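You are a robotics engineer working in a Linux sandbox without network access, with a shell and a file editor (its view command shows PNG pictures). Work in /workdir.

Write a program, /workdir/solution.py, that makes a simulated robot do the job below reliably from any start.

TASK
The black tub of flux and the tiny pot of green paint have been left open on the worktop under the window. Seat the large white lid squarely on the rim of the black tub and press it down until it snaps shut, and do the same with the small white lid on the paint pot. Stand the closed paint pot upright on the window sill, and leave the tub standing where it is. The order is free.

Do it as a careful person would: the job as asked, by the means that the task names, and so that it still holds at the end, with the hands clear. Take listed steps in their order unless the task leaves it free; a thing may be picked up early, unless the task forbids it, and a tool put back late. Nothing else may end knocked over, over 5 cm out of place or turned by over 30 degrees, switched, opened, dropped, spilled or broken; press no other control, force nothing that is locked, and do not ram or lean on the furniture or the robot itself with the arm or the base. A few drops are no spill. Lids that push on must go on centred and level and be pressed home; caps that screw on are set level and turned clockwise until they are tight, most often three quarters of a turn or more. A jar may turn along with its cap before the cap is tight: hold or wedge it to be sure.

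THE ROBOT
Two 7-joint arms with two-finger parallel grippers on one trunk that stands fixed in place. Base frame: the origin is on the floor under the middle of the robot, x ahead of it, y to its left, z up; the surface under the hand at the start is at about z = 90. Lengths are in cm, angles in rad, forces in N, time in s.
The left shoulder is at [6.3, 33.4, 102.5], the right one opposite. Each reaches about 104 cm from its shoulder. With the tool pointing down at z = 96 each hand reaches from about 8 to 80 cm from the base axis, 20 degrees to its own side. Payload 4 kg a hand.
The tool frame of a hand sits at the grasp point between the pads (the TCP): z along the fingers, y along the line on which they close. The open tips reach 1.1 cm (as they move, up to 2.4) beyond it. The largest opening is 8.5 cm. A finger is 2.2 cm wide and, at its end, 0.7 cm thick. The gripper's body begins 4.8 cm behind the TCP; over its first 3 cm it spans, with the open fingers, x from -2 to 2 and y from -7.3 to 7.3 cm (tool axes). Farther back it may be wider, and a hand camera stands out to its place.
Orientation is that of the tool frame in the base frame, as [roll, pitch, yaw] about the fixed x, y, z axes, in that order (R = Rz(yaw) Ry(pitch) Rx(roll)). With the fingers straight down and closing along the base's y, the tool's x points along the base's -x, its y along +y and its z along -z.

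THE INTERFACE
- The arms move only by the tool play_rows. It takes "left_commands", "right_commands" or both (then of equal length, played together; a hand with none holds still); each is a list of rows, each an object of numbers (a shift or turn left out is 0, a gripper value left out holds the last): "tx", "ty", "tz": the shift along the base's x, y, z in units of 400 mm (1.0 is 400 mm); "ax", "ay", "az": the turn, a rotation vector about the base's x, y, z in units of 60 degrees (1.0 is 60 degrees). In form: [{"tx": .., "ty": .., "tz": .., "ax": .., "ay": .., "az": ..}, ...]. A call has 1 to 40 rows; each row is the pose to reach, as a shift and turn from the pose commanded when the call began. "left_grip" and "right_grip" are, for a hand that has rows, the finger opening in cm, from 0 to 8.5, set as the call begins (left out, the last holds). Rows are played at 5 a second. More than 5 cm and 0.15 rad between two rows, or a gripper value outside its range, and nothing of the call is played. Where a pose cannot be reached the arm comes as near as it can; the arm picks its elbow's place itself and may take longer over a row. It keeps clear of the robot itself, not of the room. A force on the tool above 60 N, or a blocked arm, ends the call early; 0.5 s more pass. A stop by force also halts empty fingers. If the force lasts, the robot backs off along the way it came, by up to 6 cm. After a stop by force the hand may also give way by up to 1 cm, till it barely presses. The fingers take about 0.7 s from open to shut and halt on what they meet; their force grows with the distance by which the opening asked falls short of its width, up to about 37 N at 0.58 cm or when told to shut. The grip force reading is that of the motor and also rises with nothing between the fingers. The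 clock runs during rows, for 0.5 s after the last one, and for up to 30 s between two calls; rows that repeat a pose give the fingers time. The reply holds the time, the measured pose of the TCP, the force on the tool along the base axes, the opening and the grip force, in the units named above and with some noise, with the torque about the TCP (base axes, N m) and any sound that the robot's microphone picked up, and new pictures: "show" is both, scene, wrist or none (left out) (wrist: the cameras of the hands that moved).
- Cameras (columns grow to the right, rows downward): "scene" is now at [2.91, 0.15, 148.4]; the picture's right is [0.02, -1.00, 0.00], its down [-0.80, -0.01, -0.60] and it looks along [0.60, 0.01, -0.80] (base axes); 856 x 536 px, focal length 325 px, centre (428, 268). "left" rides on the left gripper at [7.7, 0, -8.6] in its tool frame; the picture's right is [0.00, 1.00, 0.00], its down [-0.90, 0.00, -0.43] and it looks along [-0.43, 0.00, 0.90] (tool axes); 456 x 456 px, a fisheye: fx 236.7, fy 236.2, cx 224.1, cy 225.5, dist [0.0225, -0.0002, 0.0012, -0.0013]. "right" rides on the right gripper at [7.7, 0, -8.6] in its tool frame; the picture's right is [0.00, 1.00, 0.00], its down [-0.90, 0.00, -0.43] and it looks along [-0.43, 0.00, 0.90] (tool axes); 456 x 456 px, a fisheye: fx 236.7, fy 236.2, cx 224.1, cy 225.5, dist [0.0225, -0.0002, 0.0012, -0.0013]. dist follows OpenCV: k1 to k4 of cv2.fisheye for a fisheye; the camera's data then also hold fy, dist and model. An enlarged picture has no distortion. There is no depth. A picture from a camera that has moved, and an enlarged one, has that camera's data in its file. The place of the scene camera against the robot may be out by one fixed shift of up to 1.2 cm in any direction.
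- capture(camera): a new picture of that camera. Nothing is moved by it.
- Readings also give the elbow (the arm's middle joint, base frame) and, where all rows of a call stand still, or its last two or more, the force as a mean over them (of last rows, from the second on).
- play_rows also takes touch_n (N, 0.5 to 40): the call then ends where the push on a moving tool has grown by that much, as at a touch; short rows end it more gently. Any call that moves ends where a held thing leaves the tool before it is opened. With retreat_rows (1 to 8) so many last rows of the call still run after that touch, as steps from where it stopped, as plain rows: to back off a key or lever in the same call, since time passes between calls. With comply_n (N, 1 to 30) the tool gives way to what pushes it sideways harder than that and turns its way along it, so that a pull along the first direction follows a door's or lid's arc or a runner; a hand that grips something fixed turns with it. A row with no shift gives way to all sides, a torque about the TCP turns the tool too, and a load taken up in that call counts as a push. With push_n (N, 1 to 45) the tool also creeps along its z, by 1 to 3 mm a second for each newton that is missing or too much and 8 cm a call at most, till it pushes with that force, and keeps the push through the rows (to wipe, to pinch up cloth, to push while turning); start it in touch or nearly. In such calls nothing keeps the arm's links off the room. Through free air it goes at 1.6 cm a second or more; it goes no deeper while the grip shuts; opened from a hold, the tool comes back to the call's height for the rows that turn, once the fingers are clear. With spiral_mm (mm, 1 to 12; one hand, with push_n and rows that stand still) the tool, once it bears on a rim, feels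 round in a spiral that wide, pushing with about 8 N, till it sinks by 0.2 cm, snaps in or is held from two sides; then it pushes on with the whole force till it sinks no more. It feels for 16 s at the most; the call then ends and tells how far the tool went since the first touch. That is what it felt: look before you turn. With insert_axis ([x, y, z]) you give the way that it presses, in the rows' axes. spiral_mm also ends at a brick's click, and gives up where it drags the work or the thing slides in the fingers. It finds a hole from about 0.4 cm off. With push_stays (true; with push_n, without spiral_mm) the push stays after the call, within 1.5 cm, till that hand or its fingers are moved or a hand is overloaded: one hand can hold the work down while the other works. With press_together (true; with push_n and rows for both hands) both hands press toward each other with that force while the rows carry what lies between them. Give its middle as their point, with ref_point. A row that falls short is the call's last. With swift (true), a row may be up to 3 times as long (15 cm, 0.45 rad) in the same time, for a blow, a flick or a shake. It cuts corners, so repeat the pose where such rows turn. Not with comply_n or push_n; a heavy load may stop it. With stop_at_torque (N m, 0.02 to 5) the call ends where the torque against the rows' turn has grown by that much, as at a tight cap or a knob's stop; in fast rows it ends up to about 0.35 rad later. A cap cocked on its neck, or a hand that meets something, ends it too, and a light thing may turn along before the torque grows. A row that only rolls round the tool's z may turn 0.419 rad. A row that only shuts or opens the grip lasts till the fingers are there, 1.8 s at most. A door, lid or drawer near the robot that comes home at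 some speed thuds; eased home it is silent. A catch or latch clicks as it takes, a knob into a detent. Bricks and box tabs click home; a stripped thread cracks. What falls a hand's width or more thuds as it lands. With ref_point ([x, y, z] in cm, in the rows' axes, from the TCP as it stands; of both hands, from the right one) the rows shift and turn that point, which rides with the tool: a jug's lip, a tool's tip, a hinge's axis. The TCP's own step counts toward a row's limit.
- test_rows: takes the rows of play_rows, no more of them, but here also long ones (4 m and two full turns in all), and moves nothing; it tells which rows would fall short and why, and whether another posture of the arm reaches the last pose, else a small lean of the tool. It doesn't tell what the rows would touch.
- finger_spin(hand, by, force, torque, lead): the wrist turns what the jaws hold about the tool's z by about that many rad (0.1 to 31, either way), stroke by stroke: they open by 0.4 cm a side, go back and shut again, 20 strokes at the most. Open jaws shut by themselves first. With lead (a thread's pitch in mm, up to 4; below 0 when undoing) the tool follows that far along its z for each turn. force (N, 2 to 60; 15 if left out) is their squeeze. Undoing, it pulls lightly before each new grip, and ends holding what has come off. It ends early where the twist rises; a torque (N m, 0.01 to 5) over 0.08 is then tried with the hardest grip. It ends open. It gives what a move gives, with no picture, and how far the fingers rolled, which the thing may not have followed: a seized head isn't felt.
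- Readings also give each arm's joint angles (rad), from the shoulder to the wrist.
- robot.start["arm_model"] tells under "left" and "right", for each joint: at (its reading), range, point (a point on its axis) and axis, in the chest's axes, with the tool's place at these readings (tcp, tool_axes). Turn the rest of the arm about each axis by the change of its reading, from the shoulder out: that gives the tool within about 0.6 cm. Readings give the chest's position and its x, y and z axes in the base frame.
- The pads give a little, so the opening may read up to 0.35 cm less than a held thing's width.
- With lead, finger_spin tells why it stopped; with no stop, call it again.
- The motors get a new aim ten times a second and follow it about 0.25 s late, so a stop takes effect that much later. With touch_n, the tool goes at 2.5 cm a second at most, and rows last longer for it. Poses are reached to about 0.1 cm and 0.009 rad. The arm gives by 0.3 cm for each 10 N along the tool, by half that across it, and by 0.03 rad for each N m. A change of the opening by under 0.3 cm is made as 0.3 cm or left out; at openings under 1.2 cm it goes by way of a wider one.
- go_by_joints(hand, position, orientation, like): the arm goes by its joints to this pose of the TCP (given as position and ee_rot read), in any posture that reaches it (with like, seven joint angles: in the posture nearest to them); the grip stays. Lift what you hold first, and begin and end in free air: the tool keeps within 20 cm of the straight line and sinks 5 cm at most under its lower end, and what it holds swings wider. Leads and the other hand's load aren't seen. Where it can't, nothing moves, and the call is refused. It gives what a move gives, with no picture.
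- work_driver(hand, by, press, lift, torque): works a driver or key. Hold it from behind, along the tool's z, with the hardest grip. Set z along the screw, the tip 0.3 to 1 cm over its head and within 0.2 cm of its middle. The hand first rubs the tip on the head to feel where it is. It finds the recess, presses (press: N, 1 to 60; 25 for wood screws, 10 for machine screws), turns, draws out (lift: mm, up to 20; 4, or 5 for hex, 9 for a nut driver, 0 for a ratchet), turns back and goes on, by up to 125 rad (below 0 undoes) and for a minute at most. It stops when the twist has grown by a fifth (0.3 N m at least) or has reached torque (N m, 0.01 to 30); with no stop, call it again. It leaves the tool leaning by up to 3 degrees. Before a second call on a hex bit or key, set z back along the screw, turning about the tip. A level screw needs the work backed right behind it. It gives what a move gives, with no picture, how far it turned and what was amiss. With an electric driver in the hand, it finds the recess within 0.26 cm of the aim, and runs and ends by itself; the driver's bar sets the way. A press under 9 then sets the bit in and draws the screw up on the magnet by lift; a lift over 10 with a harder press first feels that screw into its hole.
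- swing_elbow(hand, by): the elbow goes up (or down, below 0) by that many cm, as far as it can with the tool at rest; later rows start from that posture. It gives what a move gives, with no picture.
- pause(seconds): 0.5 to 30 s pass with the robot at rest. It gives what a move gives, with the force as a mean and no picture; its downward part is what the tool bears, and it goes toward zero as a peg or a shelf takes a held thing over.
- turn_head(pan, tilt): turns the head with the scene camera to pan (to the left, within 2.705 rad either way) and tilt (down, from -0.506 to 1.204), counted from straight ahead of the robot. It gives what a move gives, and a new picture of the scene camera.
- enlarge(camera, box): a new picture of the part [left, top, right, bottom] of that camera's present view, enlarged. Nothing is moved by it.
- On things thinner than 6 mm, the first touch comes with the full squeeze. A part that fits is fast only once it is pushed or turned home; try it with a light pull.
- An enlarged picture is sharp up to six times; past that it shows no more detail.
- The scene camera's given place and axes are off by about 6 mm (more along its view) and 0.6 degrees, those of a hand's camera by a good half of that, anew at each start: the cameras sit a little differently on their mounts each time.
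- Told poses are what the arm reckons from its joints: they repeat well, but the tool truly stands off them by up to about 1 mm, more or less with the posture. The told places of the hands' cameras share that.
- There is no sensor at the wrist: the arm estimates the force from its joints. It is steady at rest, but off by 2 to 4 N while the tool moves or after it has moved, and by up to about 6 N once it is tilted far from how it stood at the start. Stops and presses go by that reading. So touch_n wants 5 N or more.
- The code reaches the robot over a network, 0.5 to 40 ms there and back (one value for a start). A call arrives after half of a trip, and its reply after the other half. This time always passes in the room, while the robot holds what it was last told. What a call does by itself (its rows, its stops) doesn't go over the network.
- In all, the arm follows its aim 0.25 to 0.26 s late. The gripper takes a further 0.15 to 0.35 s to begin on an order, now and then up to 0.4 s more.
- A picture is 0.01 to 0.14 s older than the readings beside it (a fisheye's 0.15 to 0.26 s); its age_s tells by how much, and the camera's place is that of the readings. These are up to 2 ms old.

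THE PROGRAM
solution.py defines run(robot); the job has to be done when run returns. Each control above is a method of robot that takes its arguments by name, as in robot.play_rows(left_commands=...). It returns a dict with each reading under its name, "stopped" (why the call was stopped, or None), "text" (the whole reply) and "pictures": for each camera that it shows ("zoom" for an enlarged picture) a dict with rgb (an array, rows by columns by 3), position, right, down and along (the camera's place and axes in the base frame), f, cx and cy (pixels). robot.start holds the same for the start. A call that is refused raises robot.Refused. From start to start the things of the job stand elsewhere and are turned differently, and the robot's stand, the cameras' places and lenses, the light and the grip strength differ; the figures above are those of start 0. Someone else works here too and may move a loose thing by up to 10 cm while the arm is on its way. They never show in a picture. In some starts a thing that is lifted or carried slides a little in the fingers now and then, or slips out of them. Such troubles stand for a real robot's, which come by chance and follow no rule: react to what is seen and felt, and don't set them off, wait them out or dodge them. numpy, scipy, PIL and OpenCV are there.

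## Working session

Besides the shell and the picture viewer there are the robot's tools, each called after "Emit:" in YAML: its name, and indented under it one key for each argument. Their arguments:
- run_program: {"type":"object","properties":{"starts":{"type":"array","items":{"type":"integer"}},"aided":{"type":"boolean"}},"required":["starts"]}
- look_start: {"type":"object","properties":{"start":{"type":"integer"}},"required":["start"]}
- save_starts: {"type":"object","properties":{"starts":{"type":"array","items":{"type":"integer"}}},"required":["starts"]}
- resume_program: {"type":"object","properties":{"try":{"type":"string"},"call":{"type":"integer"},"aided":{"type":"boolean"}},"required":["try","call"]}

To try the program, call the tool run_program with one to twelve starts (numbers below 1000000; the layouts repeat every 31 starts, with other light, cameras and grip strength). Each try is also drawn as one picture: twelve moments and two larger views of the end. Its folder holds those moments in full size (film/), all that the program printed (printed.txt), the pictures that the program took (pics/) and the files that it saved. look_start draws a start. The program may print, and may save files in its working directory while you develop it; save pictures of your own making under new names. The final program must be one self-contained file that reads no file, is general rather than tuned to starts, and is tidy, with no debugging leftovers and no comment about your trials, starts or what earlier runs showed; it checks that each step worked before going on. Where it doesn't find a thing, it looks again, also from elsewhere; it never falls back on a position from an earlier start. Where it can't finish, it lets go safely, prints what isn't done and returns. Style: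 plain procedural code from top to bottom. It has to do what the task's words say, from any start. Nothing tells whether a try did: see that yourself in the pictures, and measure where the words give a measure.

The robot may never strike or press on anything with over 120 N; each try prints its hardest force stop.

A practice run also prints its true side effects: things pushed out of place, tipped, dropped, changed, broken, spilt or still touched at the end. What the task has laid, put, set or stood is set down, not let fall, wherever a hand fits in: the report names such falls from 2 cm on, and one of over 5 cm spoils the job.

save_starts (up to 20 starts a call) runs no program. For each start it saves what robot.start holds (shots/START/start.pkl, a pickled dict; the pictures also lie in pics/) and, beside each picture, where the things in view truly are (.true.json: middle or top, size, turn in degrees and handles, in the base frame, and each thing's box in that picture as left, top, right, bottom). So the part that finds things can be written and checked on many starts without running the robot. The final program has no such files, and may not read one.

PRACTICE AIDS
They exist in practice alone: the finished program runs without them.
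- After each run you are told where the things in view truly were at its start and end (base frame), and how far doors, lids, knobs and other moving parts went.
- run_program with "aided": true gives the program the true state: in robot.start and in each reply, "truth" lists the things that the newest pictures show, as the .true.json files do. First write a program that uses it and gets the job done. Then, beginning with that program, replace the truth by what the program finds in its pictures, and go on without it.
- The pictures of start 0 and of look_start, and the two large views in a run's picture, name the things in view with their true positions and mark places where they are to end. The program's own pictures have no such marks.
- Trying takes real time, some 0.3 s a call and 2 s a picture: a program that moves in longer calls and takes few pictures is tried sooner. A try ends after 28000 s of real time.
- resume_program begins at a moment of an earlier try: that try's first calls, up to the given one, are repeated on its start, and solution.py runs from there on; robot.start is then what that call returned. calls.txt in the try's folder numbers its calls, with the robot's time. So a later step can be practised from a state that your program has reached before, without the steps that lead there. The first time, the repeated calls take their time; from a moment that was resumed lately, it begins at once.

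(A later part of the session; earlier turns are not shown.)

Emit:
run_program:
  starts: [123,124,125,126,127,128,129,130,131,132,133,134]

```text
start 123: the program ran to its end; ended at 231 s after 164 calls; force stops 0; side effects: none; picture: runs/022_start123/film.png
truly, at the start (base frame, cm): flux tub middle [60.1, 15.7, 95.6], turned -9.0 degrees; paint tester pot middle [60.1, -13.7, 92.6], turned -57.0 degrees; garden window sill top [83.0, -2.5, 99.6], turned -90.0 degrees; mug middle [34.4, 61.7, 94.5], turned 110.0 degrees; paint tester pot lid middle [46.0, -27.0, 90.6], turned -90.0 degrees
truly, at the end (base frame, cm): flux tub middle [59.8, 15.6, 95.6], turned -10.0 degrees; paint tester pot middle [81.8, -21.0, 102.2], turned -67.0 degrees; garden window sill top [83.0, -2.5, 99.6], turned -90.0 degrees; mug middle [34.4, 61.7, 94.5], turned 110.0 degrees; wipes box middle [82.8, 44.0, 107.1], turned -90.0 degrees; crumpled rag middle [84.1, 46.8, 117.4]; masking tape middle [82.8, -41.0, 101.9], turned -90.0 degrees; flux tub lid middle [59.8, 15.6, 100.9], turned -91.0 degrees; paint tester pot lid middle [81.8, -21.0, 104.5], turned -96.0 degrees
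Trying again: the right hand was stopped: stopped in row 3 (right hand): the held thing left the tool; the commanded pose is now the measured one.
Done: close the paint pot
Done: stand the pot on the sill
Done: close the flux tub

start 124: the program ran to its end; ended at 209 s after 143 calls; force stops 0; side effects: none; picture: runs/022_start124/film.png
truly, at the start (base frame, cm): flux tub middle [41.7, -14.1, 95.6], turned 125.0 degrees; paint tester pot middle [66.9, -28.5, 92.6], turned 8.0 degrees; garden window sill top [83.0, -7.5, 99.6], turned -90.0 degrees; flux tub lid middle [46.0, 15.0, 90.6], turned -90.0 degrees; paint tester pot lid middle [46.0, -32.0, 90.6], turned -90.0 degrees; stubby screwdriver middle [79.5, 13.0, 101.2], turned -85.0 degrees
truly, at the end (base frame, cm): flux tub middle [41.4, -14.1, 95.6], turned 125.0 degrees; paint tester pot middle [81.8, -27.8, 102.2], turned 8.0 degrees; garden window sill top [83.0, -7.5, 99.6], turned -90.0 degrees; mug middle [34.4, 56.7, 94.5], turned 110.0 degrees; flux tub lid middle [41.4, -14.1, 100.9], turned -89.0 degrees; masking tape middle [82.8, -46.0, 101.9], turned -90.0 degrees; crumpled rag middle [84.1, 41.8, 117.4]; wipes box middle [82.8, 39.0, 107.1], turned -90.0 degrees; paint tester pot lid middle [81.8, -27.8, 104.5], turned -88.0 degrees
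Done: close the paint pot
Done: stand the pot on the sill
Done: close the flux tub

start 125: the program ran to its end; ended at 299 s after 242 calls; force stops 0; side effects: none; picture: runs/022_start125/film.png
truly, at the start (base frame, cm): flux tub middle [61.6, -4.4, 95.6], turned 144.0 degrees; paint tester pot middle [75.7, -6.8, 92.6], turned 106.0 degrees; garden window sill top [88.0, -7.5, 99.6], turned -90.0 degrees; paint tester pot lid middle [51.0, -32.0, 90.6], turned -90.0 degrees; flux tub lid middle [51.0, 15.0, 90.6], turned -90.0 degrees
truly, at the end (base frame, cm): flux tub middle [61.2, -4.5, 95.6], turned 144.0 degrees; paint tester pot middle [75.7, -6.8, 92.6], turned 106.0 degrees; garden window sill top [88.0, -7.5, 99.6], turned -90.0 degrees; mug middle [39.4, 56.7, 94.5], turned 110.0 degrees; masking tape middle [87.8, -46.0, 101.9], turned -90.0 degrees; flux tub lid middle [61.2, -4.5, 100.9], turned -88.0 degrees; crumpled rag middle [89.1, 41.8, 117.4]; wipes box middle [87.8, 39.0, 107.1], turned -90.0 degrees
Trying again: there is no room for the right hand.
Trying again: there is no room for the right hand.
Trying again: there is no room for the right hand.
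Trying again: there is no room for the right hand.
Trying again: there is no room for the right hand.
Trying again: there is no room for the right hand.
Trying again: there is no room for the right hand.
Trying again: there is no room for the right hand.
Trying again: there is no room for the right hand.
Trying again: there is no room for the right hand.
Done: close the paint pot
NOT done: stand the pot on the sill
Done: close the flux tub

start 126: the program ran to its end; ended at 559 s after 458 calls; force stops 0; side effects: none; picture: runs/022_start126/film.png
truly, at the start (base frame, cm): flux tub middle [64.0, 11.6, 95.6], turned -129.0 degrees; paint tester pot middle [55.6, -11.9, 92.6], turned 164.0 degrees; garden window sill top [83.0, -2.5, 99.6], turned -90.0 degrees; mug middle [34.4, 61.7, 94.5], turned 110.0 degrees; paint tester pot lid middle [46.0, -27.0, 90.6], turned -90.0 degrees
truly, at the end (base frame, cm): flux tub middle [64.0, 11.6, 95.6], turned -129.0 degrees; paint tester pot middle [82.0, -20.1, 102.2], turned 151.0 degrees; garden window sill top [83.0, -2.5, 99.6], turned -90.0 degrees; mug middle [34.4, 61.7, 94.5], turned 110.0 degrees; wipes box middle [82.8, 44.0, 107.1], turned -90.0 degrees; crumpled rag middle [84.1, 46.8, 117.4]; masking tape middle [82.8, -41.0, 101.9], turned -90.0 degrees; flux tub lid middle [46.0, 20.0, 90.6], turned -90.0 degrees; paint tester pot lid middle [82.0, -20.1, 104.5], turned -90.0 degrees
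Trying again: the tub was not found.
Trying again: the tub was not found.
Trying again: the tub was not found.
Trying again: the tub was not found.
Trying again: the tub was not found.
Trying again: the small lid is no longer where it was.
Trying again: the tub was not found.
Trying again: the tub was not found.
Trying again: the right hand did not get to where it was sent.
Trying again: the right hand did not get to where it was sent.
Trying again: the right hand did not get to where it was sent.
Trying again: the right hand did not get to where it was sent.
Trying again: the right hand did not get to where it was sent.
Trying again: the right hand did not get to where it was sent.
Trying again: the right hand did not get to where it was sent.
Trying again: the right hand did not get to where it was sent.
Trying again: the right hand did not get to where it was sent.
Trying again: the right hand did not get to where it was sent.
Trying again: the right hand did not get to where it was sent.
Trying again: the right hand did not get to where it was sent.
Done: close the paint pot
Done: stand the pot on the sill
NOT done: close the flux tub

start 127: the program ran to its end; ended at 211 s after 147 calls; force stops 0; side effects: none; picture: runs/022_start127/film.png
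truly, at the start (base frame, cm): flux tub middle [68.6, 8.3, 95.6], turned 20.0 degrees; paint tester pot middle [72.2, -19.0, 92.6], turned -4.0 degrees; garden window sill top [88.0, -7.5, 99.6], turned -90.0 degrees; paint tester pot lid middle [51.0, -32.0, 90.6], turned -90.0 degrees; flux tub lid middle [51.0, 15.0, 90.6], turned -90.0 degrees
truly, at the end (base frame, cm): flux tub middle [68.4, 8.1, 95.6], turned 20.0 degrees; paint tester pot middle [86.7, -23.0, 102.2], turned -10.0 degrees; garden window sill top [88.0, -7.5, 99.6], turned -90.0 degrees; mug middle [39.4, 56.7, 94.5], turned 110.0 degrees; masking tape middle [87.8, -46.0, 101.9], turned -90.0 degrees; crumpled rag middle [89.1, 41.8, 117.4]; wipes box middle [87.8, 39.0, 107.1], turned -90.0 degrees
Done: close the paint pot
Done: stand the pot on the sill
Done: close the flux tub

start 128: the program ran to its end; ended at 222 s after 155 calls; force stops 0; side effects: none; picture: runs/022_start128/film.png
truly, at the start (base frame, cm): flux tub middle [73.5, 0.4, 95.6], turned -7.0 degrees; paint tester pot middle [48.2, -5.9, 92.6], turned -24.0 degrees; garden window sill top [88.0, -2.5, 99.6], turned -90.0 degrees; paint tester pot lid middle [51.0, -27.0, 90.6], turned -90.0 degrees; flux tub lid middle [51.0, 20.0, 90.6], turned -90.0 degrees
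truly, at the end (base frame, cm): flux tub middle [73.2, 0.4, 95.6], turned -7.0 degrees; paint tester pot middle [86.7, -20.0, 102.2], turned -48.0 degrees; garden window sill top [88.0, -2.5, 99.6], turned -90.0 degrees; mug middle [39.4, 61.7, 94.5], turned 110.0 degrees; wipes box middle [87.8, 44.0, 107.1], turned -90.0 degrees; crumpled rag middle [89.1, 46.8, 117.4]; masking tape middle [87.8, -41.0, 101.9], turned -90.0 degrees
Done: close the paint pot
Done: stand the pot on the sill
Done: close the flux tub

start 129: the program ran to its end; ended at 231 s after 158 calls; force stops 0; side effects: none; picture: runs/022_start129/film.png
truly, at the start (base frame, cm): flux tub middle [70.2, 7.6, 95.6], turned 47.0 degrees; paint tester pot middle [47.8, 0.5, 92.6], turned -33.0 degrees; garden window sill top [88.0, -2.5, 99.6], turned -90.0 degrees; paint tester pot lid middle [51.0, -27.0, 90.6], turned -90.0 degrees; flux tub lid middle [51.0, 20.0, 90.6], turned -90.0 degrees
truly, at the end (base frame, cm): flux tub middle [70.0, 7.6, 95.6], turned 46.0 degrees; paint tester pot middle [86.7, -16.1, 102.2], turned -62.0 degrees; garden window sill top [88.0, -2.5, 99.6], turned -90.0 degrees; mug middle [39.4, 61.7, 94.5], turned 110.0 degrees; wipes box middle [87.8, 44.0, 107.1], turned -90.0 degrees; crumpled rag middle [89.1, 46.8, 117.4]; masking tape middle [87.8, -41.0, 101.9], turned -90.0 degrees
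Done: close the paint pot
Done: stand the pot on the sill
Done: close the flux tub

start 130: the program ran to its end; ended at 373 s after 284 calls; force stops 0; side effects: none; picture: runs/022_start130/film.png
truly, at the start (base frame, cm): flux tub middle [66.2, -17.8, 95.6], turned 21.0 degrees; paint tester pot middle [56.4, -42.7, 92.6], turned 72.0 degrees; garden window sill top [83.0, -7.5, 99.6], turned -90.0 degrees; mug middle [34.4, 56.7, 94.5], turned 110.0 degrees; paint tester pot lid middle [46.0, -32.0, 90.6], turned -90.0 degrees; flux tub lid middle [46.0, 15.0, 90.6], turned -90.0 degrees
truly, at the end (base frame, cm): flux tub middle [66.1, -17.7, 95.6], turned 22.0 degrees; paint tester pot middle [81.8, -28.2, 102.2], turned 86.0 degrees; garden window sill top [83.0, -7.5, 99.6], turned -90.0 degrees; mug middle [34.4, 56.7, 94.5], turned 110.0 degrees; flux tub lid middle [66.1, -17.7, 100.9], turned -90.0 degrees; masking tape middle [82.8, -46.0, 101.9], turned -90.0 degrees; crumpled rag middle [84.1, 41.8, 117.4]; wipes box middle [82.8, 39.0, 107.1], turned -90.0 degrees; paint tester pot lid middle [81.8, -28.2, 104.5], turned -98.0 degrees
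Trying again: the tub was not found.
Trying again: the tub was not found.
Trying again: the tub was not found.
Trying again: the tub was not found.
Done: close the paint pot
Done: stand the pot on the sill
Done: close the flux tub

start 131: the program ran to its end; ended at 228 s after 153 calls; force stops 0; side effects: none; picture: runs/022_start131/film.png
truly, at the start (base frame, cm): flux tub middle [65.6, 16.6, 95.6], turned 95.0 degrees; paint tester pot middle [43.6, -1.6, 92.6], turned 179.0 degrees; garden window sill top [83.0, -2.5, 99.6], turned -90.0 degrees; paint tester pot lid middle [46.0, -27.0, 90.6], turned -90.0 degrees; flux tub lid middle [46.0, 20.0, 90.6], turned -90.0 degrees
truly, at the end (base frame, cm): flux tub middle [65.6, 16.7, 95.6], turned 91.0 degrees; paint tester pot middle [81.7, -18.1, 102.2], turned 152.0 degrees; garden window sill top [83.0, -2.5, 99.6], turned -90.0 degrees; mug middle [34.4, 61.7, 94.5], turned 110.0 degrees; wipes box middle [82.8, 44.0, 107.1], turned -90.0 degrees; crumpled rag middle [84.1, 46.8, 117.4]; masking tape middle [82.8, -41.0, 101.9], turned -90.0 degrees; flux tub lid middle [65.6, 16.7, 100.9], turned -92.0 degrees
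Done: close the paint pot
Done: stand the pot on the sill
Done: close the flux tub

start 132: the program ran to its end; ended at 236 s after 156 calls; force stops 0; side effects: none; picture: runs/022_start132/film.png
truly, at the start (base frame, cm): flux tub middle [78.5, 16.2, 95.6], turned 66.0 degrees; paint tester pot middle [76.6, -2.6, 92.6], turned 93.0 degrees; garden window sill top [93.0, -2.5, 99.6], turned -90.0 degrees; flux tub lid middle [56.0, 20.0, 90.6], turned -90.0 degrees; paint tester pot lid middle [56.0, -27.0, 90.6], turned -90.0 degrees
truly, at the end (base frame, cm): flux tub middle [78.4, 16.3, 95.6], turned 66.0 degrees; paint tester pot middle [91.8, -10.9, 102.2], turned 83.0 degrees; garden window sill top [93.0, -2.5, 99.6], turned -90.0 degrees; mug middle [44.4, 61.7, 94.5], turned 110.0 degrees
Done: close the paint pot
Done: stand the pot on the sill
Done: close the flux tub

start 133: the program ran to its end; ended at 248 s after 181 calls; force stops 0; side effects: none; picture: runs/022_start133/film.png
truly, at the start (base frame, cm): flux tub middle [44.8, 7.9, 95.6], turned 19.0 degrees; paint tester pot middle [63.9, -7.3, 92.6], turned -9.0 degrees; garden window sill top [88.0, 2.5, 99.6], turned -90.0 degrees; paint tester pot lid middle [51.0, -22.0, 90.6], turned -90.0 degrees; flux tub lid middle [51.0, 25.0, 90.6], turned -90.0 degrees
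truly, at the end (base frame, cm): flux tub middle [44.5, 7.9, 95.6], turned 19.0 degrees; paint tester pot middle [87.0, -17.2, 102.2], turned -23.0 degrees; garden window sill top [88.0, 2.5, 99.6], turned -90.0 degrees; mug middle [39.4, 66.7, 94.5], turned 110.0 degrees; wipes box middle [87.8, 49.0, 107.1], turned -90.0 degrees; crumpled rag middle [89.1, 51.8, 117.4]; masking tape middle [87.8, -36.0, 101.9], turned -90.0 degrees
Done: close the paint pot
Done: stand the pot on the sill
Done: close the flux tub

start 134: the program ran to its end; ended at 206 s after 147 calls; force stops 0; side effects: none; picture: runs/022_start134/film.png
truly, at the start (base frame, cm): flux tub middle [58.6, -3.5, 95.6], turned -43.0 degrees; paint tester pot middle [69.1, -22.9, 92.6], turned 23.0 degrees; garden window sill top [88.0, -2.5, 99.6], turned -90.0 degrees; flux tub lid middle [51.0, 20.0, 90.6], turned -90.0 degrees; paint tester pot lid middle [51.0, -27.0, 90.6], turned -90.0 degrees
truly, at the end (base frame, cm): flux tub middle [58.3, -3.4, 95.6], turned -43.0 degrees; paint tester pot middle [86.7, -21.2, 102.2], turned 22.0 degrees; garden window sill top [88.0, -2.5, 99.6], turned -90.0 degrees; mug middle [39.4, 61.7, 94.5], turned 110.0 degrees; wipes box middle [87.8, 44.0, 107.1], turned -90.0 degrees; crumpled rag middle [89.1, 46.8, 117.4]; masking tape middle [87.8, -41.0, 101.9], turned -90.0 degrees; flux tub lid middle [58.3, -3.4, 100.9], turned -91.0 degrees
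Done: close the paint pot
Done: stand the pot on the sill
Done: close the flux tub
```

```bash
cd /workdir; python3 dev/stats.py '022_*' | cut -c1-200
```

```text
022_start123 
     [62] ['stopped in row 3 (right hand): the held thing left the tool; the commanded pose is now the measured one'] [ 45.9 -27.1  95.    9.   14.5   2.5]
     | s:r t5 h95.6 F13 | pinch(5,0,25) | l:l t5 h101.55 F28
022_start124 s:r t5 h95.67 F16 | pinch(0,0,20) | l:l t5 h101.57 F22
022_start125 s:r t20 h95.71 F16 | pinch(0,0,20) | l:r t5 h102.04 F0 NOSNAP | pinch(0,0,20) | l:r t5 h101.67 F19
022_start126 
     [24] measure tub {'span': 1.0} score 0.49 seen None -near None | 
     [35] measure tub {'span': 1.0} score 0.5 seen None -near None | 
     [52] measure tub {'span': 1.0} score 0.5 seen None -near None | 
     [62] measure tub {'span': 1.0} score 0.5 seen None -near None | 
     [74] measure tub {'span': 1.0} score 0.49 seen None -near None | 
     [91] measure tub {'span': 1.0} score 0.5 seen None -near None | 
     [100] measure tub {'span': 1.0} score 0.5 seen None -near None | 
     [112] measure tub {'span': 1.0} score 0.5 seen None -near None | 
     [130] measure tub {'span': 1.0} score 0.5 seen None -near None | 
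     [138] measure tub {'span': 1.0} score 0.54 seen None -near None | 
     [150] measure tub {'span': 1.0} score 0.49 seen None -near None | 
     [168] measure tub {'span': 1.0} score 0.49 seen None -near None | 
     [176] measure tub {'span': 1.0} score 0.52 seen None -near None | 
     [187] measure tub {'span': 1.0} score 0.5 seen None -near None | 
     [204] measure tub {'span': 1.0} score 0.51 seen None -near None | 
     [212] measure tub {'span': 1.0} score 0.49 seen None -near None | 
     [225] measure tub {'span': 1.0} score 0.5 seen None -near None | 
     [274] measure tub {'span': 1.0} score 0.51 seen None -near None | 
     [287] measure tub {'span': 1.0} score 0.5 seen None -near None | 
     [304] measure tub {'span': 1.0} score 0.5 seen None -near None | 
     [313] measure tub {'span': 1.0} score 0.54 seen None -near None | 
     [324] measure tub {'span': 1.0} score 0.49 seen None -near None | 
     [343] measure tub {'span': 1.0} score 0.51 seen None -near None | 
     [353] measure tub {'span': 1.0} score 0.55 seen None -near None | 
     [364] measure tub {'span': 1.0} score 0.5 seen None -near None | 
     [381] ['right hand out of reach, approached as far as the arm can: row 1 (row 1: joint 1 at its end (1 is at the shoulder); short by 3.0 cm and 0.035 rad)'] [ 58.8   2.1 109.2  33.9  21.1  14.3]
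     | 
     [382] ['right hand out of reach, approached as far as the arm can: row 1 (row 1: joint 1 at its end (1 is at the shoulder); short by 2.9 cm and 0.035 rad)'] [ 58.8   2.1 109.2  33.9  21.1  14.3]
     | 
     [382] ['right hand out of reach, approached as far as the arm can: row 2 (row 2: joint 1 at its end (1 is at the shoulder); short by 1.5 cm and 0.0 rad)'] [ 58.8   2.1 109.4  33.9  21.1  14.3]
     | 
     [383] ['right hand out of reach, approached as far as the arm can: row 1 (row 1: joint 1 at its end (1 is at the shoulder); short by 2.8 cm and 0.035 rad)'] [ 58.8   1.8 111.1  33.3  21.2  14.6]
     | 
     [384] ['right hand out of reach, approached as far as the arm can: row 1 (row 1: joint 1 at its end (1 is at the shoulder); short by 2.8 cm and 0.035 rad)'] [ 58.9   1.8 111.   33.4  21.2  14.6]
     | 
     [385] ['right hand out of reach, approached as far as the arm can: row 1 (row 1: joint 1 at its end (1 is at the shoulder); short by 2.8 cm and 0.035 rad)'] [ 59.    1.8 111.   33.4  21.2  14.6]
     | 
     [386] ['right hand out of reach, approached as far as the arm can: row 1 (row 1: joint 1 at its end (1 is at the shoulder); short by 0.5 cm and 0.0 rad)'] [ 59.1   1.9 111.1  33.3  21.7  15.1]
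     | s:r t5 h95.97 F0 NOSNAP | s:r t5 h95.99 F0 NOSNAP | s:r t5 h95.61 F19 | 
     [514] ['right hand out of reach, approached as far as the arm can: row 8 (row 8: joint 1 at its end (1 is at the shoulder); short by 1.1 cm and 0.017 rad)'] [ 78.6 -20.6 112.8  10.2  29.2   5.3]
     | 
     [516] ['right hand out of reach, approached as far as the arm can: row 1 (row 1: joint 1 at its end (1 is at the shoulder); short by 3.3 cm and 0.052 rad)'] [ 57.5   1.6 112.7  35.6  21.1  14.3]
     | 
     [517] ['right hand out of reach, approached as far as the arm can: row 1 (row 1: joint 1 at its end (1 is at the shoulder); short by 3.3 cm and 0.052 rad)'] [ 57.2   1.9 112.6  36.1  20.9  14.6]
     | 
     [518] ['right hand out of reach, approached as far as the arm can: row 1 (row 1: joint 1 at its end (1 is at the shoulder); short by 0.6 cm and 0.0 rad)'] [ 57.    2.1 112.5  36.1  21.   14.6]
     | 
     [519] ['right hand out of reach, approached as far as the arm can: row 1 (row 1: joint 1 at its end (1 is at the shoulder); short by 3.2 cm and 0.052 rad)'] [ 57.    1.9 113.5  36.1  21.   15.2]
     | 
     [520] ['right hand out of reach, approached as far as the arm can: row 1 (row 1: joint 1 at its end (1 is at the shoulder); short by 3.3 cm and 0.052 rad)'] [ 56.8   2.  113.5  36.2  20.9  15.1]
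     | 
     [520] ['right hand out of reach, approached as far as the arm can: row 1 (row 1: joint 1 at its end (1 is at the shoulder); short by 2.6 cm and 0.035 rad)'] [ 56.6   2.4 113.4  36.6  20.9  15.3]
     | 
     [521] ['right hand out of reach, approached as far as the arm can: row 2 (row 2: joint 1 at its end (1 is at the shoulder); short by 1.5 cm and 0.0 rad)'] [ 56.    2.9 112.9  37.1  20.8  15.9]
     | 
     [522] ['right hand out of reach, approached as far as the arm can: row 1 (row 1: joint 1 at its end (1 is at the shoulder); short by 3.6 cm and 0.052 rad)'] [ 55.8   2.6 114.7  37.   21.2  16.4]
     | 
     [523] ['right hand out of reach, approached as far as the arm can: row 1 (row 1: joint 1 at its end (1 is at the shoulder); short by 3.2 cm and 0.052 rad)'] [ 55.7   2.8 114.7  37.   21.2  16.4]
     | 
     [523] ['right hand out of reach, approached as far as the arm can: row 1 (row 1: joint 1 at its end (1 is at the shoulder); short by 3.2 cm and 0.052 rad)'] [ 55.5   3.  114.6  37.   21.2  16.4]
     | 
     [524] ['right hand out of reach, approached as far as the arm can: row 1 (row 1: joint 1 at its end (1 is at the shoulder); short by 0.6 cm and 0.0 rad)'] [ 55.3   3.2 114.5  37.5  21.1  16.6]
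     | 
     [525] ['right hand out of reach, approached as far as the arm can: row 1 (row 1: joint 1 at its end (1 is at the shoulder); short by 3.5 cm and 0.052 rad)'] [ 55.2   3.  115.5  37.5  21.1  17.1]
     | 
     [526] ['right hand out of reach, approached as far as the arm can: row 1 (row 1: joint 1 at its end (1 is at the shoulder); short by 3.2 cm and 0.052 rad)'] [ 55.1   3.1 115.5  37.5  21.1  17.1]
     | 
     [526] ['right hand out of reach, approached as far as the arm can: row 1 (row 1: joint 1 at its end (1 is at the shoulder); short by 2.4 cm and 0.035 rad)'] [ 55.    3.3 115.4  37.5  21.1  17.2]
     | 
     [527] ['right hand out of reach, approached as far as the arm can: row 1 (row 1: joint 1 at its end (1 is at the shoulder); short by 0.5 cm and 0.0 rad)'] [ 54.3   3.9 114.7  38.5  20.7  17.5]
     | 
     [528] ['right hand out of reach, approached as far as the arm can: row 1 (row 1: joint 1 at its end (1 is at the shoulder); short by 3.3 cm and 0.052 rad)'] [ 54.2   3.7 115.8  38.3  20.8  18. ]
     | 
     [529] ['right hand out of reach, approached as far as the arm can: row 1 (row 1: joint 1 at its end (1 is at the shoulder); short by 3.1 cm and 0.035 rad)'] [ 54.2   3.8 115.8  38.4  20.7  17.9]
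     | 
     [529] ['right hand out of reach, approached as far as the arm can: row 1 (row 1: joint 1 at its end (1 is at the shoulder); short by 2.3 cm and 0.035 rad)'] [ 54.    4.  115.7  38.4  20.8  18. ]
     | 
     [530] ['right hand out of reach, approached as far as the arm can: row 2 (row 2: joint 1 at its end (1 is at the shoulder); short by 0.8 cm and 0.0 rad)'] [ 53.4   4.6 115.   39.3  20.9  18.7]
     | 
     [531] ['right hand out of reach, approached as far as the arm can: row 1 (row 1: joint 1 at its end (1 is at the shoulder); short by 3.0 cm and 0.052 rad)'] [ 53.    4.1 117.5  39.   21.1  18.9]
     | 
     [532] ['right hand out of reach, approached as far as the arm can: row 1 (row 1: joint 1 at its end (1 is at the shoulder); short by 3.1 cm and 0.035 rad)'] [ 52.9   4.2 117.4  39.   21.   18.9]
     | 
     [533] ['right hand out of reach, approached as far as the arm can: row 1 (row 1: joint 1 at its end (1 is at the shoulder); short by 2.3 cm and 0.035 rad)'] [ 52.8   4.5 117.3  39.5  20.8  19. ]
     | 
     [533] ['right hand out of reach, approached as far as the arm can: row 2 (row 2: joint 1 at its end (1 is at the shoulder); short by 1.5 cm and 0.0 rad)'] [ 52.2   5.  116.5  40.   20.7  19.4]
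     | 
     [534] ['right hand out of reach, approached as far as the arm can: row 1 (row 1: joint 1 at its end (1 is at the shoulder); short by 3.7 cm and 0.052 rad)'] [ 52.2   4.6 118.3  40.   20.7  19.8]
     | 
     [535] ['right hand out of reach, approached as far as the arm can: row 1 (row 1: joint 1 at its end (1 is at the shoulder); short by 2.3 cm and 0.035 rad)'] [ 52.2   4.7 118.3  40.   20.7  19.8]
     | 
     [536] ['right hand out of reach, approached as far as the arm can: row 1 (row 1: joint 1 at its end (1 is at the shoulder); short by 3.6 cm and 0.052 rad)'] [ 51.6   5.3 117.5  40.5  21.   20. ]
     | 
     [537] ['right hand out of reach, approached as far as the arm can: row 1 (row 1: joint 1 at its end (1 is at the shoulder); short by 0.4 cm and 0.0 rad)'] [ 51.5   5.4 117.3  40.4  21.1  20. ]
     | 
     [537] ['right hand out of reach, approached as far as the arm can: row 1 (row 1: joint 1 at its end (1 is at the shoulder); short by 3.5 cm and 0.052 rad)'] [ 51.4   5.2 118.5  40.4  21.1  20.4]
     | 
     [538] ['right hand out of reach, approached as far as the arm can: row 1 (row 1: joint 1 at its end (1 is at the shoulder); short by 3.0 cm and 0.035 rad)'] [ 51.4   5.3 118.5  40.4  21.   20.5]
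     | 
     [539] ['right hand out of reach, approached as far as the arm can: row 1 (row 1: joint 1 at its end (1 is at the shoulder); short by 3.6 cm and 0.052 rad)'] [ 51.    5.7 117.8  41.3  20.8  20.8]
     | 
     [540] ['right hand out of reach, approached as far as the arm can: row 2 (row 2: joint 1 at its end (1 is at the shoulder); short by 1.5 cm and 0.017 rad)'] [ 50.9   5.9 117.6  41.3  20.8  20.8]
     | 
     [540] ['right hand out of reach, approached as far as the arm can: row 1 (row 1: joint 1 at its end (1 is at the shoulder); short by 3.3 cm and 0.052 rad)'] [ 50.9   5.6 119.4  41.2  20.7  21.3]
     | 
     [541] ['right hand out of reach, approached as far as the arm can: row 1 (row 1: joint 1 at its end (1 is at the shoulder); short by 2.3 cm and 0.035 rad)'] [ 50.8   5.6 119.4  41.2  20.7  21.3]
     | 
     [542] ['right hand out of reach, approached as far as the arm can: row 1 (row 1: joint 1 at its end (1 is at the shoulder); short by 3.6 cm and 0.052 rad)'] [ 50.3   6.1 118.6  41.6  20.9  21.3]
     | 
     [543] ['right hand out of reach, approached as far as the arm can: row 2 (row 2: joint 1 at its end (1 is at the shoulder); short by 1.5 cm and 0.0 rad)'] [ 50.3   6.2 118.3  41.7  20.8  21.4]
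     | 
     [544] ['right hand out of reach, approached as far as the arm can: row 1 (row 1: joint 1 at its end (1 is at the shoulder); short by 3.2 cm and 0.052 rad)'] [ 50.2   5.9 120.2  41.5  20.9  21.9]
     | 
     [544] ['right hand out of reach, approached as far as the arm can: row 1 (row 1: joint 1 at its end (1 is at the shoulder); short by 2.3 cm and 0.035 rad)'] [ 50.2   6.  120.2  41.5  20.9  21.9]
     | 
     [545] ['right hand out of reach, approached as far as the arm can: row 1 (row 1: joint 1 at its end (1 is at the shoulder); short by 3.6 cm and 0.035 rad)'] [ 49.8   6.4 119.3  42.1  20.7  22. ]
     | 
     [546] ['right hand out of reach, approached as far as the arm can: row 1 (row 1: joint 1 at its end (1 is at the shoulder); short by 0.4 cm and 0.0 rad)'] [ 49.7   6.5 119.1  42.1  20.7  22. ]
    
022_start127 s:r t10 h95.54 F13 | pinch(9,10,25) | l:l t15 h101.54 F19
022_start128 s:r t5 h95.52 F13 | pinch(5,0,25) | l:l t25 h101.59 F25
022_start129 s:r t5 h95.61 F25 | pinch(10,0,30) | l:l t15 h101.57 F32
022_start130 
     [23] measure tub {'span': 1.0} score 0.51 seen None -near None | 
     [33] measure tub {'span': 1.0} score 0.51 seen None -near None | 
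     [44] measure tub {'span': 1.0} score 0.5 seen None -near None | 
     [62] measure tub {'span': 1.0} score 0.5 seen None -near None | 
     [72] measure tub {'span': 1.0} score 0.54 seen None -near None | 
     [83] measure tub {'span': 1.0} score 0.49 seen None -near None | 
     [99] measure tub {'span': 1.0} score 0.51 seen None -near None | 
     [108] measure tub {'span': 1.0} score 0.5 seen None -near None | 
     [120] measure tub {'span': 1.0} score 0.51 seen None -near None | 
     [137] measure tub {'span': 1.0} score 0.5 seen None -near None | 
     [145] measure tub {'span': 1.0} score 0.54 seen None -near None | 
     [156] measure tub {'span': 1.0} score 0.52 seen None -near None | 
     [173] measure tub {'span': 1.0} score 0.53 seen None -near None | s:r t5 h95.58 F13 | pinch(10,0,30) | l:r t5 h101.6 F19
022_start131 s:r t5 h95.56 F19 | pinch(14,10,30) | l:l t5 h101.57 F25
022_start132 s:r t25 h95.61 F22 | pinch(55,20,45) | l:l t25 h101.64 F22
022_start133 s:r t5 h95.97 F0 NOSNAP | s:r t5 h95.59 F25 | pinch(36,30,20) | l:l t5 h101.56 F22
022_start134 s:r t5 h95.56 F13 | pinch(0,0,20) | l:r t5 h101.55 F32
tub {'span': 1.0}                          n= 23 score min 0.56 med 0.96  err mean [0. 0. 0.] rms [0. 0. 0.] max [0. 0. 0.]
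pot {'span': 1.0}                          n= 25 score min 0.80 med 0.94  err mean [0. 0. 0.] rms [0. 0. 0.] max [0. 0. 0.]
small lid {'span': 1.0}                    n= 72 score min 0.79 med 0.91  err mean [0. 0. 0.] rms [0. 0. 0.] max [0. 0. 0.]
small lid {}                               n= 27 score min 0.56 med 0.88  err mean [0. 0. 0.] rms [0. 0. 0.] max [0. 0. 0.]
pot {'span': 3.0}                          n= 15 score min 0.61 med 0.91  err mean [0. 0. 0.] rms [0. 0. 0.] max [0. 0. 0.]
small lid {'held': True}                   n= 64 score min 0.84 med 0.91  err mean [0. 0. 0.] rms [0. 0. 0.] max [0. 0. 0.]
large lid {'span': 1.0}                    n= 23 score min 0.89 med 0.96  err mean [0. 0. 0.] rms [0. 0. 0.] max [0. 0. 0.]
large lid {'least': 0.22}                  n= 12 score min 0.34 med 0.48  err mean [0. 0. 0.] rms [0. 0. 0.] max [0. 0. 0.]
tub {'span': 3.0, 'least': 0.4}            n= 12 score min 0.65 med 0.73  err mean [0. 0. 0.] rms [0. 0. 0.] max [0. 0. 0.]
```

```bash
cd /workdir; cat > /tmp/s.py <<'EOF'
import pickle,numpy as np,cv2
from PIL import Image
ims=[]
for d,names,n in (('022_start126',['tub'],4),('022_start130',['tub'],2),('022_start126',['small lid','pot'],99),('022_start133',['small lid','pot'],99)):
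    L=[e for e in pickle.load(open('runs/'+d+'/log.pkl','rb')) if e['name'] in names and e['kind'] in('zoom','held')]
    if n==99: L=[e for e in L if e['t']>(385 if '126' in d else 50)][:9]
    for e in L[:n]:
        im=cv2.resize(np.ascontiguousarray(e['pic']['rgb']),(300,300),interpolation=cv2.INTER_AREA)
        cv2.putText(im,'%s %s %s %.0f'%(d[-3:],e['kind'],e['name'],e['t']),(3,14),0,0.45,(255,0,0),1); ims.append(im)
while len(ims)%6: ims.append(ims[0]*0)
Image.fromarray(np.vstack([np.hstack(ims[i:i+6]) for i in range(0,len(ims),6)])).save('/tmp/a.png')
EOF
python3 /tmp/s.py; grep -vE "out of reach|spot|measure tub" runs/022_start126/notes.txt | cut -c1-150 | sed -n 1,32p; echo; grep -v spot runs/022_start133/notes.txt | cut -c1-150 | sed -n 4,20p
```

```text
[56] DRAW BACK
[96] DRAW BACK
[134] DRAW BACK
[172] DRAW BACK
[208] DRAW BACK
[246] measure pot {'span': 1.0} score 0.8 seen [ 55.96 -11.75  95.2 ] -near [-0.14 -0.25  0.  ]
[248] measure small lid {'span': 1.0} score 0.87 seen [ 46.36 -26.93  91.2 ] -near [-0.04 -0.13  0.  ]
[268] DRAW BACK
[308] DRAW BACK
[348] DRAW BACK
[382] DRAW BACK
[386] DRAW BACK
[390] measure small lid {'span': 1.0} score 0.82 seen [ 46.32 -26.95  91.2 ] -near [ 0.06 -0.22  0.  ]
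[392] measure pot {'span': 1.0} score 0.8 seen [ 55.92 -11.83  95.2 ] -near [ 0.21 -0.04  0.  ]
[392] holds [(9, 15), (23, 15)]
[395] measure small lid {} score 0.67 seen [ 46.17 -26.91  91.2 ] -near [-0.15  0.04  0.  ]
[405] measure pot {'span': 3.0} score 0.66 seen [ 56.16 -11.71  95.2 ] -near [0.24 0.12 0.  ]
[405] measure small lid {'held': True} score 0.88 seen [ 50.73 -13.94  99.02] -near [0.24 0.26 0.81]
[407] measure small lid {'held': True} score 0.88 seen [ 56.15 -11.73  97.57] -near [0.22 0.25 0.79]
[412] measure small lid {'span': 1.0} score 0.92 seen [ 56.15 -11.81  95.6 ] -near [-0.  0.  0.]
[419] press small lid right 23.42 5 True 95.97 0 False
[421] holds [(23, 15), (24, 15)]
[425] measure small lid {} score 0.56 seen [ 55.87 -11.85  95.97] -near [-0.28 -0.04  0.  ]
[431] measure pot {'span': 3.0} score 0.65 seen [ 56.14 -11.6   95.2 ] -near [-0.02  0.11  0.  ]
[431] measure small lid {'held': True} score 0.92 seen [ 50.81 -13.87  98.69] -near [0.09 0.27 0.49]
[433] measure small lid {'held': True} score 0.91 seen [ 56.08 -11.58  97.62] -near [0.07 0.25 0.52]
[434] measure small lid {'held': True} score 0.91 seen [ 56.16 -11.58  97.63] -near [0.08 0.26 0.51]
[440] measure small lid {'span': 1.0} score 0.88 seen [ 56.08 -11.83  95.6 ] -near [-0.06 -0.02  0.  ]
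[447] press small lid right 23.43 5 True 95.99 0 False
[449] holds [(23, 15), (24, 15)]
[452] measure small lid {} score 0.64 seen [ 55.87 -11.82  95.99] -near [-0.21  0.    0.  ]
[459] measure pot {'span': 3.0} score 0.61 seen [ 56.09 -11.62  95.2 ] -near [-0.04 -0.02  0.  ]

[48] mount [ 0.16 -0.33  0.38 -0.12  0.02 -0.14]
[49] measure small lid {'span': 1.0} score 0.89 seen [ 50.98 -21.95  91.2 ] -near [-0.06 -0.09  0.  ]
[51] measure pot {'span': 1.0} score 0.94 seen [63.94 -7.17 95.2 ] -near [ 0.15 -0.14  0.  ]
[51] holds [(14, 15), (24, 15)]
[54] measure small lid {} score 0.87 seen [ 51.04 -21.91  91.2 ] -near [0.06 0.04 0.  ]
[64] measure pot {'span': 3.0} score 0.91 seen [63.94 -7.18 95.2 ] -near [ 0.   -0.01  0.  ]
[64] measure small lid {'held': True} score 0.92 seen [58.36 -9.72 98.12] -near [-0.12  0.   -0.09]
[66] measure small lid {'held': True} score 0.91 seen [64.03 -7.13 97.74] -near [-0.03  0.07  0.05]
[67] measure small lid {'held': True} score 0.91 seen [63.82 -7.17 97.61] -near [-0.14  0.02 -0.11]
[68] measure small lid {'held': True} score 0.91 seen [63.9  -7.17 97.59] -near [-0.15  0.01 -0.1 ]
[75] measure small lid {'span': 1.0} score 0.96 seen [64.14 -7.14 95.6 ] -near [-0.1  -0.06  0.  ]
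[82] press small lid right 24.42 5 True 95.97 0 False
[83] holds [(24, 15), (24, 15)]
[87] measure small lid {} score 0.94 seen [64.04 -7.08 95.97] -near [-0.1   0.06  0.  ]
[94] measure pot {'span': 3.0} score 0.91 seen [63.86 -7.09 95.2 ] -near [-0.07  0.09  0.  ]
[94] measure small lid {'held': True} score 0.89 seen [58.47 -9.56 98.4 ] -near [-0.02  0.08  0.28]
[95] measure small lid {'held': True} score 0.89 seen [63.81 -7.06 97.58] -near [-0.04  0.11  0.25]
```

View /tmp/a.png

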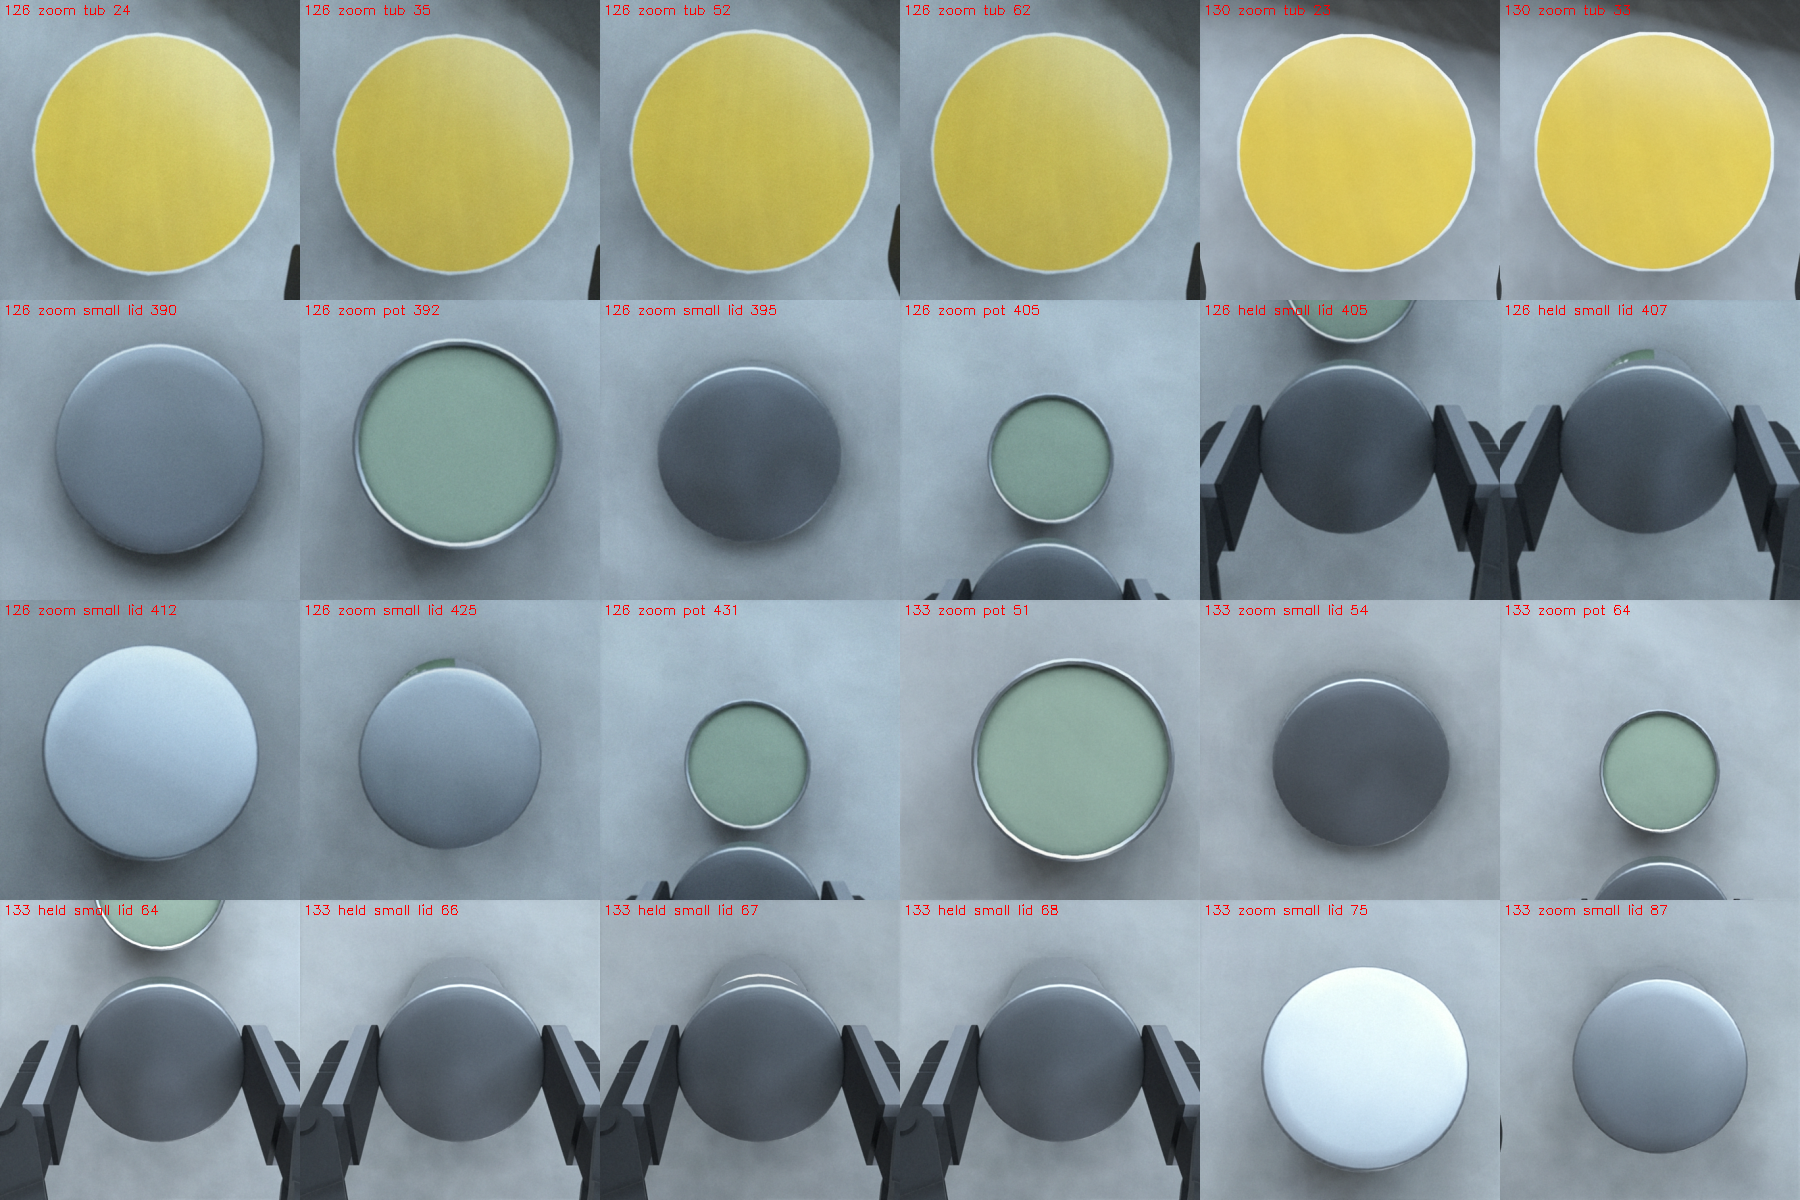

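```bash
cd /workdir; head -c 900 runs/022_start126/calls.txt; echo; cat dev/vt.py | head -40; python3 - <<'EOF'
import pickle
r=pickle.load(open('shots/0/start.pkl','rb')) if __import__('os').path.exists('shots/0/start.pkl') else None
m=r['arm_model']['right']
print(m.keys() if isinstance(m,dict) else type(m)); print(m)
EOF
grep -E "sill spot|holds|measure small lid \{'span" runs/022_start125/notes.txt | cut -c1-130 | head -12;  grep -E "sill spot|holds" runs/020_start1/notes.txt
```

```text
1 9.1 s go_by_joints
2 16.3 s go_by_joints
3 17.5 s turn_head
4 19.1 s play_rows
5 22.5 s play_rows
6 23.8 s play_rows
7 23.9 s capture
8 24.0 s enlarge
9 25.0 s play_rows
10 28.7 s play_rows
11 29.8 s turn_head
12 33.3 s play_rows
13 34.6 s play_rows
14 34.7 s capture
15 34.8 s enlarge
16 38.6 s play_rows
17 38.7 s capture
18 40.7 s play_rows
19 40.8 s capture
20 43.3 s play_rows
21 43.3 s capture
22 45.4 s play_rows
23 45.4 s capture
24 47.9 s play_rows
25 47.9 s capture
26 50.0 s play_rows
27 50.0 s capture
28 51.7 s play_rows
29 51.8 s capture
30 51.9 s enlarge
31 54.3 s play_rows
32 54.4 s capture
33 56.4 s play_rows
34 56.4 s capture
35 57.7 s play_rows
36 59.8 s play_rows
37 61.9 s play_rows
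38 61.9 s capture
39 62.1 s enlarge
40 63.1 s play_rows
41 66.8 s play_rows
42 67.8 s turn_head
43 72.1 s play_rows
44 74.2 s play_rows
45 74.2 s capture
46 74.4 s enlarge
47 78.2 s play_rows

import pickle,glob,sys,numpy as np,cv2
from PIL import Image
for f in ('p1_head','p2_motion','p3_vision'): exec(open(f'/workdir/dev/{f}.py').read())
TRUE={'tub':'flux tub','pot':'paint tester pot','large lid':'flux tub lid','small lid':'paint tester pot lid'}
def logs(pats):
    for p in pats:
        for f in sorted(glob.glob(f'/workdir/runs/{p}/log.pkl')):
            yield f.split('/')[-2],pickle.load(open(f,'rb'))
def ttop(e,name=None):
    name=name or e['name']; t=e['truth'].get(TRUE[name])
    return None if t is None else np.array(t['centre'])+HEIGHT[name]/2*UP
def montage(ims,out,cols):
    H=max(i.shape[0] for i in ims); W=max(i.shape[1] for i in ims); rows=(len(ims)+cols-1)//cols
    M=np.zeros((rows*H,cols*W,3),np.uint8)
    for i,im in enumerate(ims): M[i//cols*H:i//cols*H+im.shape[0],i%cols*W:i%cols*W+im.shape[1]]=im if im.ndim==3 else im[...,None]
    Image.fromarray(M).save(out)
dict_keys(['at', 'range', 'point', 'axis', 'slides', 'tcp', 'tool_axes'])
{'at': [1.38108, -0.34645, 0.906, 1.50482, 0.28135, 1.84621, 2.71451], 'range': [[-3.05433, 3.05433], [-2.19911, 2.19911], [-3.05433, 3.05433], [0.03491, 2.53073], [-3.05433, 3.05433], [-2.04204, 2.04204], [-3.05433, 3.05433]], 'point': [[6.0, -33.0, -12.84], [6.53, -33.1, 0.0], [5.81, -40.24, 19.79], [4.16, -46.72, 39.75], [22.13, -37.87, 45.57], [31.4, -33.63, 48.44], [31.38, -33.62, 31.69]], 'axis': [[0.0, 0.0, 1.0], [-0.9821, 0.1886, 0.0], [0.064, 0.3335, -0.9406], [-0.4663, 0.8433, 0.2672], [-0.8762, -0.3986, -0.2711], [-0.4141, 0.9103, -0.0001], [0.0008, 0.0005, 1.0]], 'slides': [False, False, False, False, False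, False, False], 'tcp': [31.37, -33.63, 17.49], 'tool_axes': [[-1.0, 0.0001, 0.0008], [0.0001, 1.0, -0.0005], [-0.0008, -0.0005, -1.0]]}
[33] measure small lid {'span': 1.0} score 0.9 seen [ 51.35 -32.36  91.2 ] -near [-0.15  0.04  0.  ]
[55] measure small lid {'span': 1.0} score 0.88 seen [ 51.06 -32.25  91.2 ] -near [-0.09 -0.09  0.  ]
[58] holds [(1, 20), (21, 20)]
[81] measure small lid {'span': 1.0} score 0.95 seen [75.92 -7.03 95.6 ] -near [-0.22 -0.07  0.  ]
[99] sill spot [ 86.9 -12. ] edge 81.7 true None
[101] measure small lid {'span': 1.0} score 0.94 seen [75.89 -7.01 95.6 ] -near [-0.23 -0.08  0.  ]
[105] sill spot [ 86.8 -13. ] edge 81.6 true None
[107] measure small lid {'span': 1.0} score 0.95 seen [75.9  -7.04 95.6 ] -near [-0.19 -0.12  0.  ]
[112] sill spot [ 86.9 -13. ] edge 81.7 true None
[114] measure small lid {'span': 1.0} score 0.95 seen [75.9  -7.01 95.6 ] -near [-0.2  -0.07  0.  ]
[118] sill spot [ 86.8 -13. ] edge 81.6 true None
[120] measure small lid {'span': 1.0} score 0.95 seen [75.9  -7.03 95.6 ] -near [-0.2  -0.02  0.  ]
[51] holds [(2, 20), (21, 20)]
[73] holds [(9, 20), (21, 20)]
[92] holds [(13, 20), (21, 20)]
[136] sill spot [ 86.7 -12. ] edge 81.5 true [88.0, -7.5, 99.6]
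[138] holds [(51, 40), (15, 40)]
```

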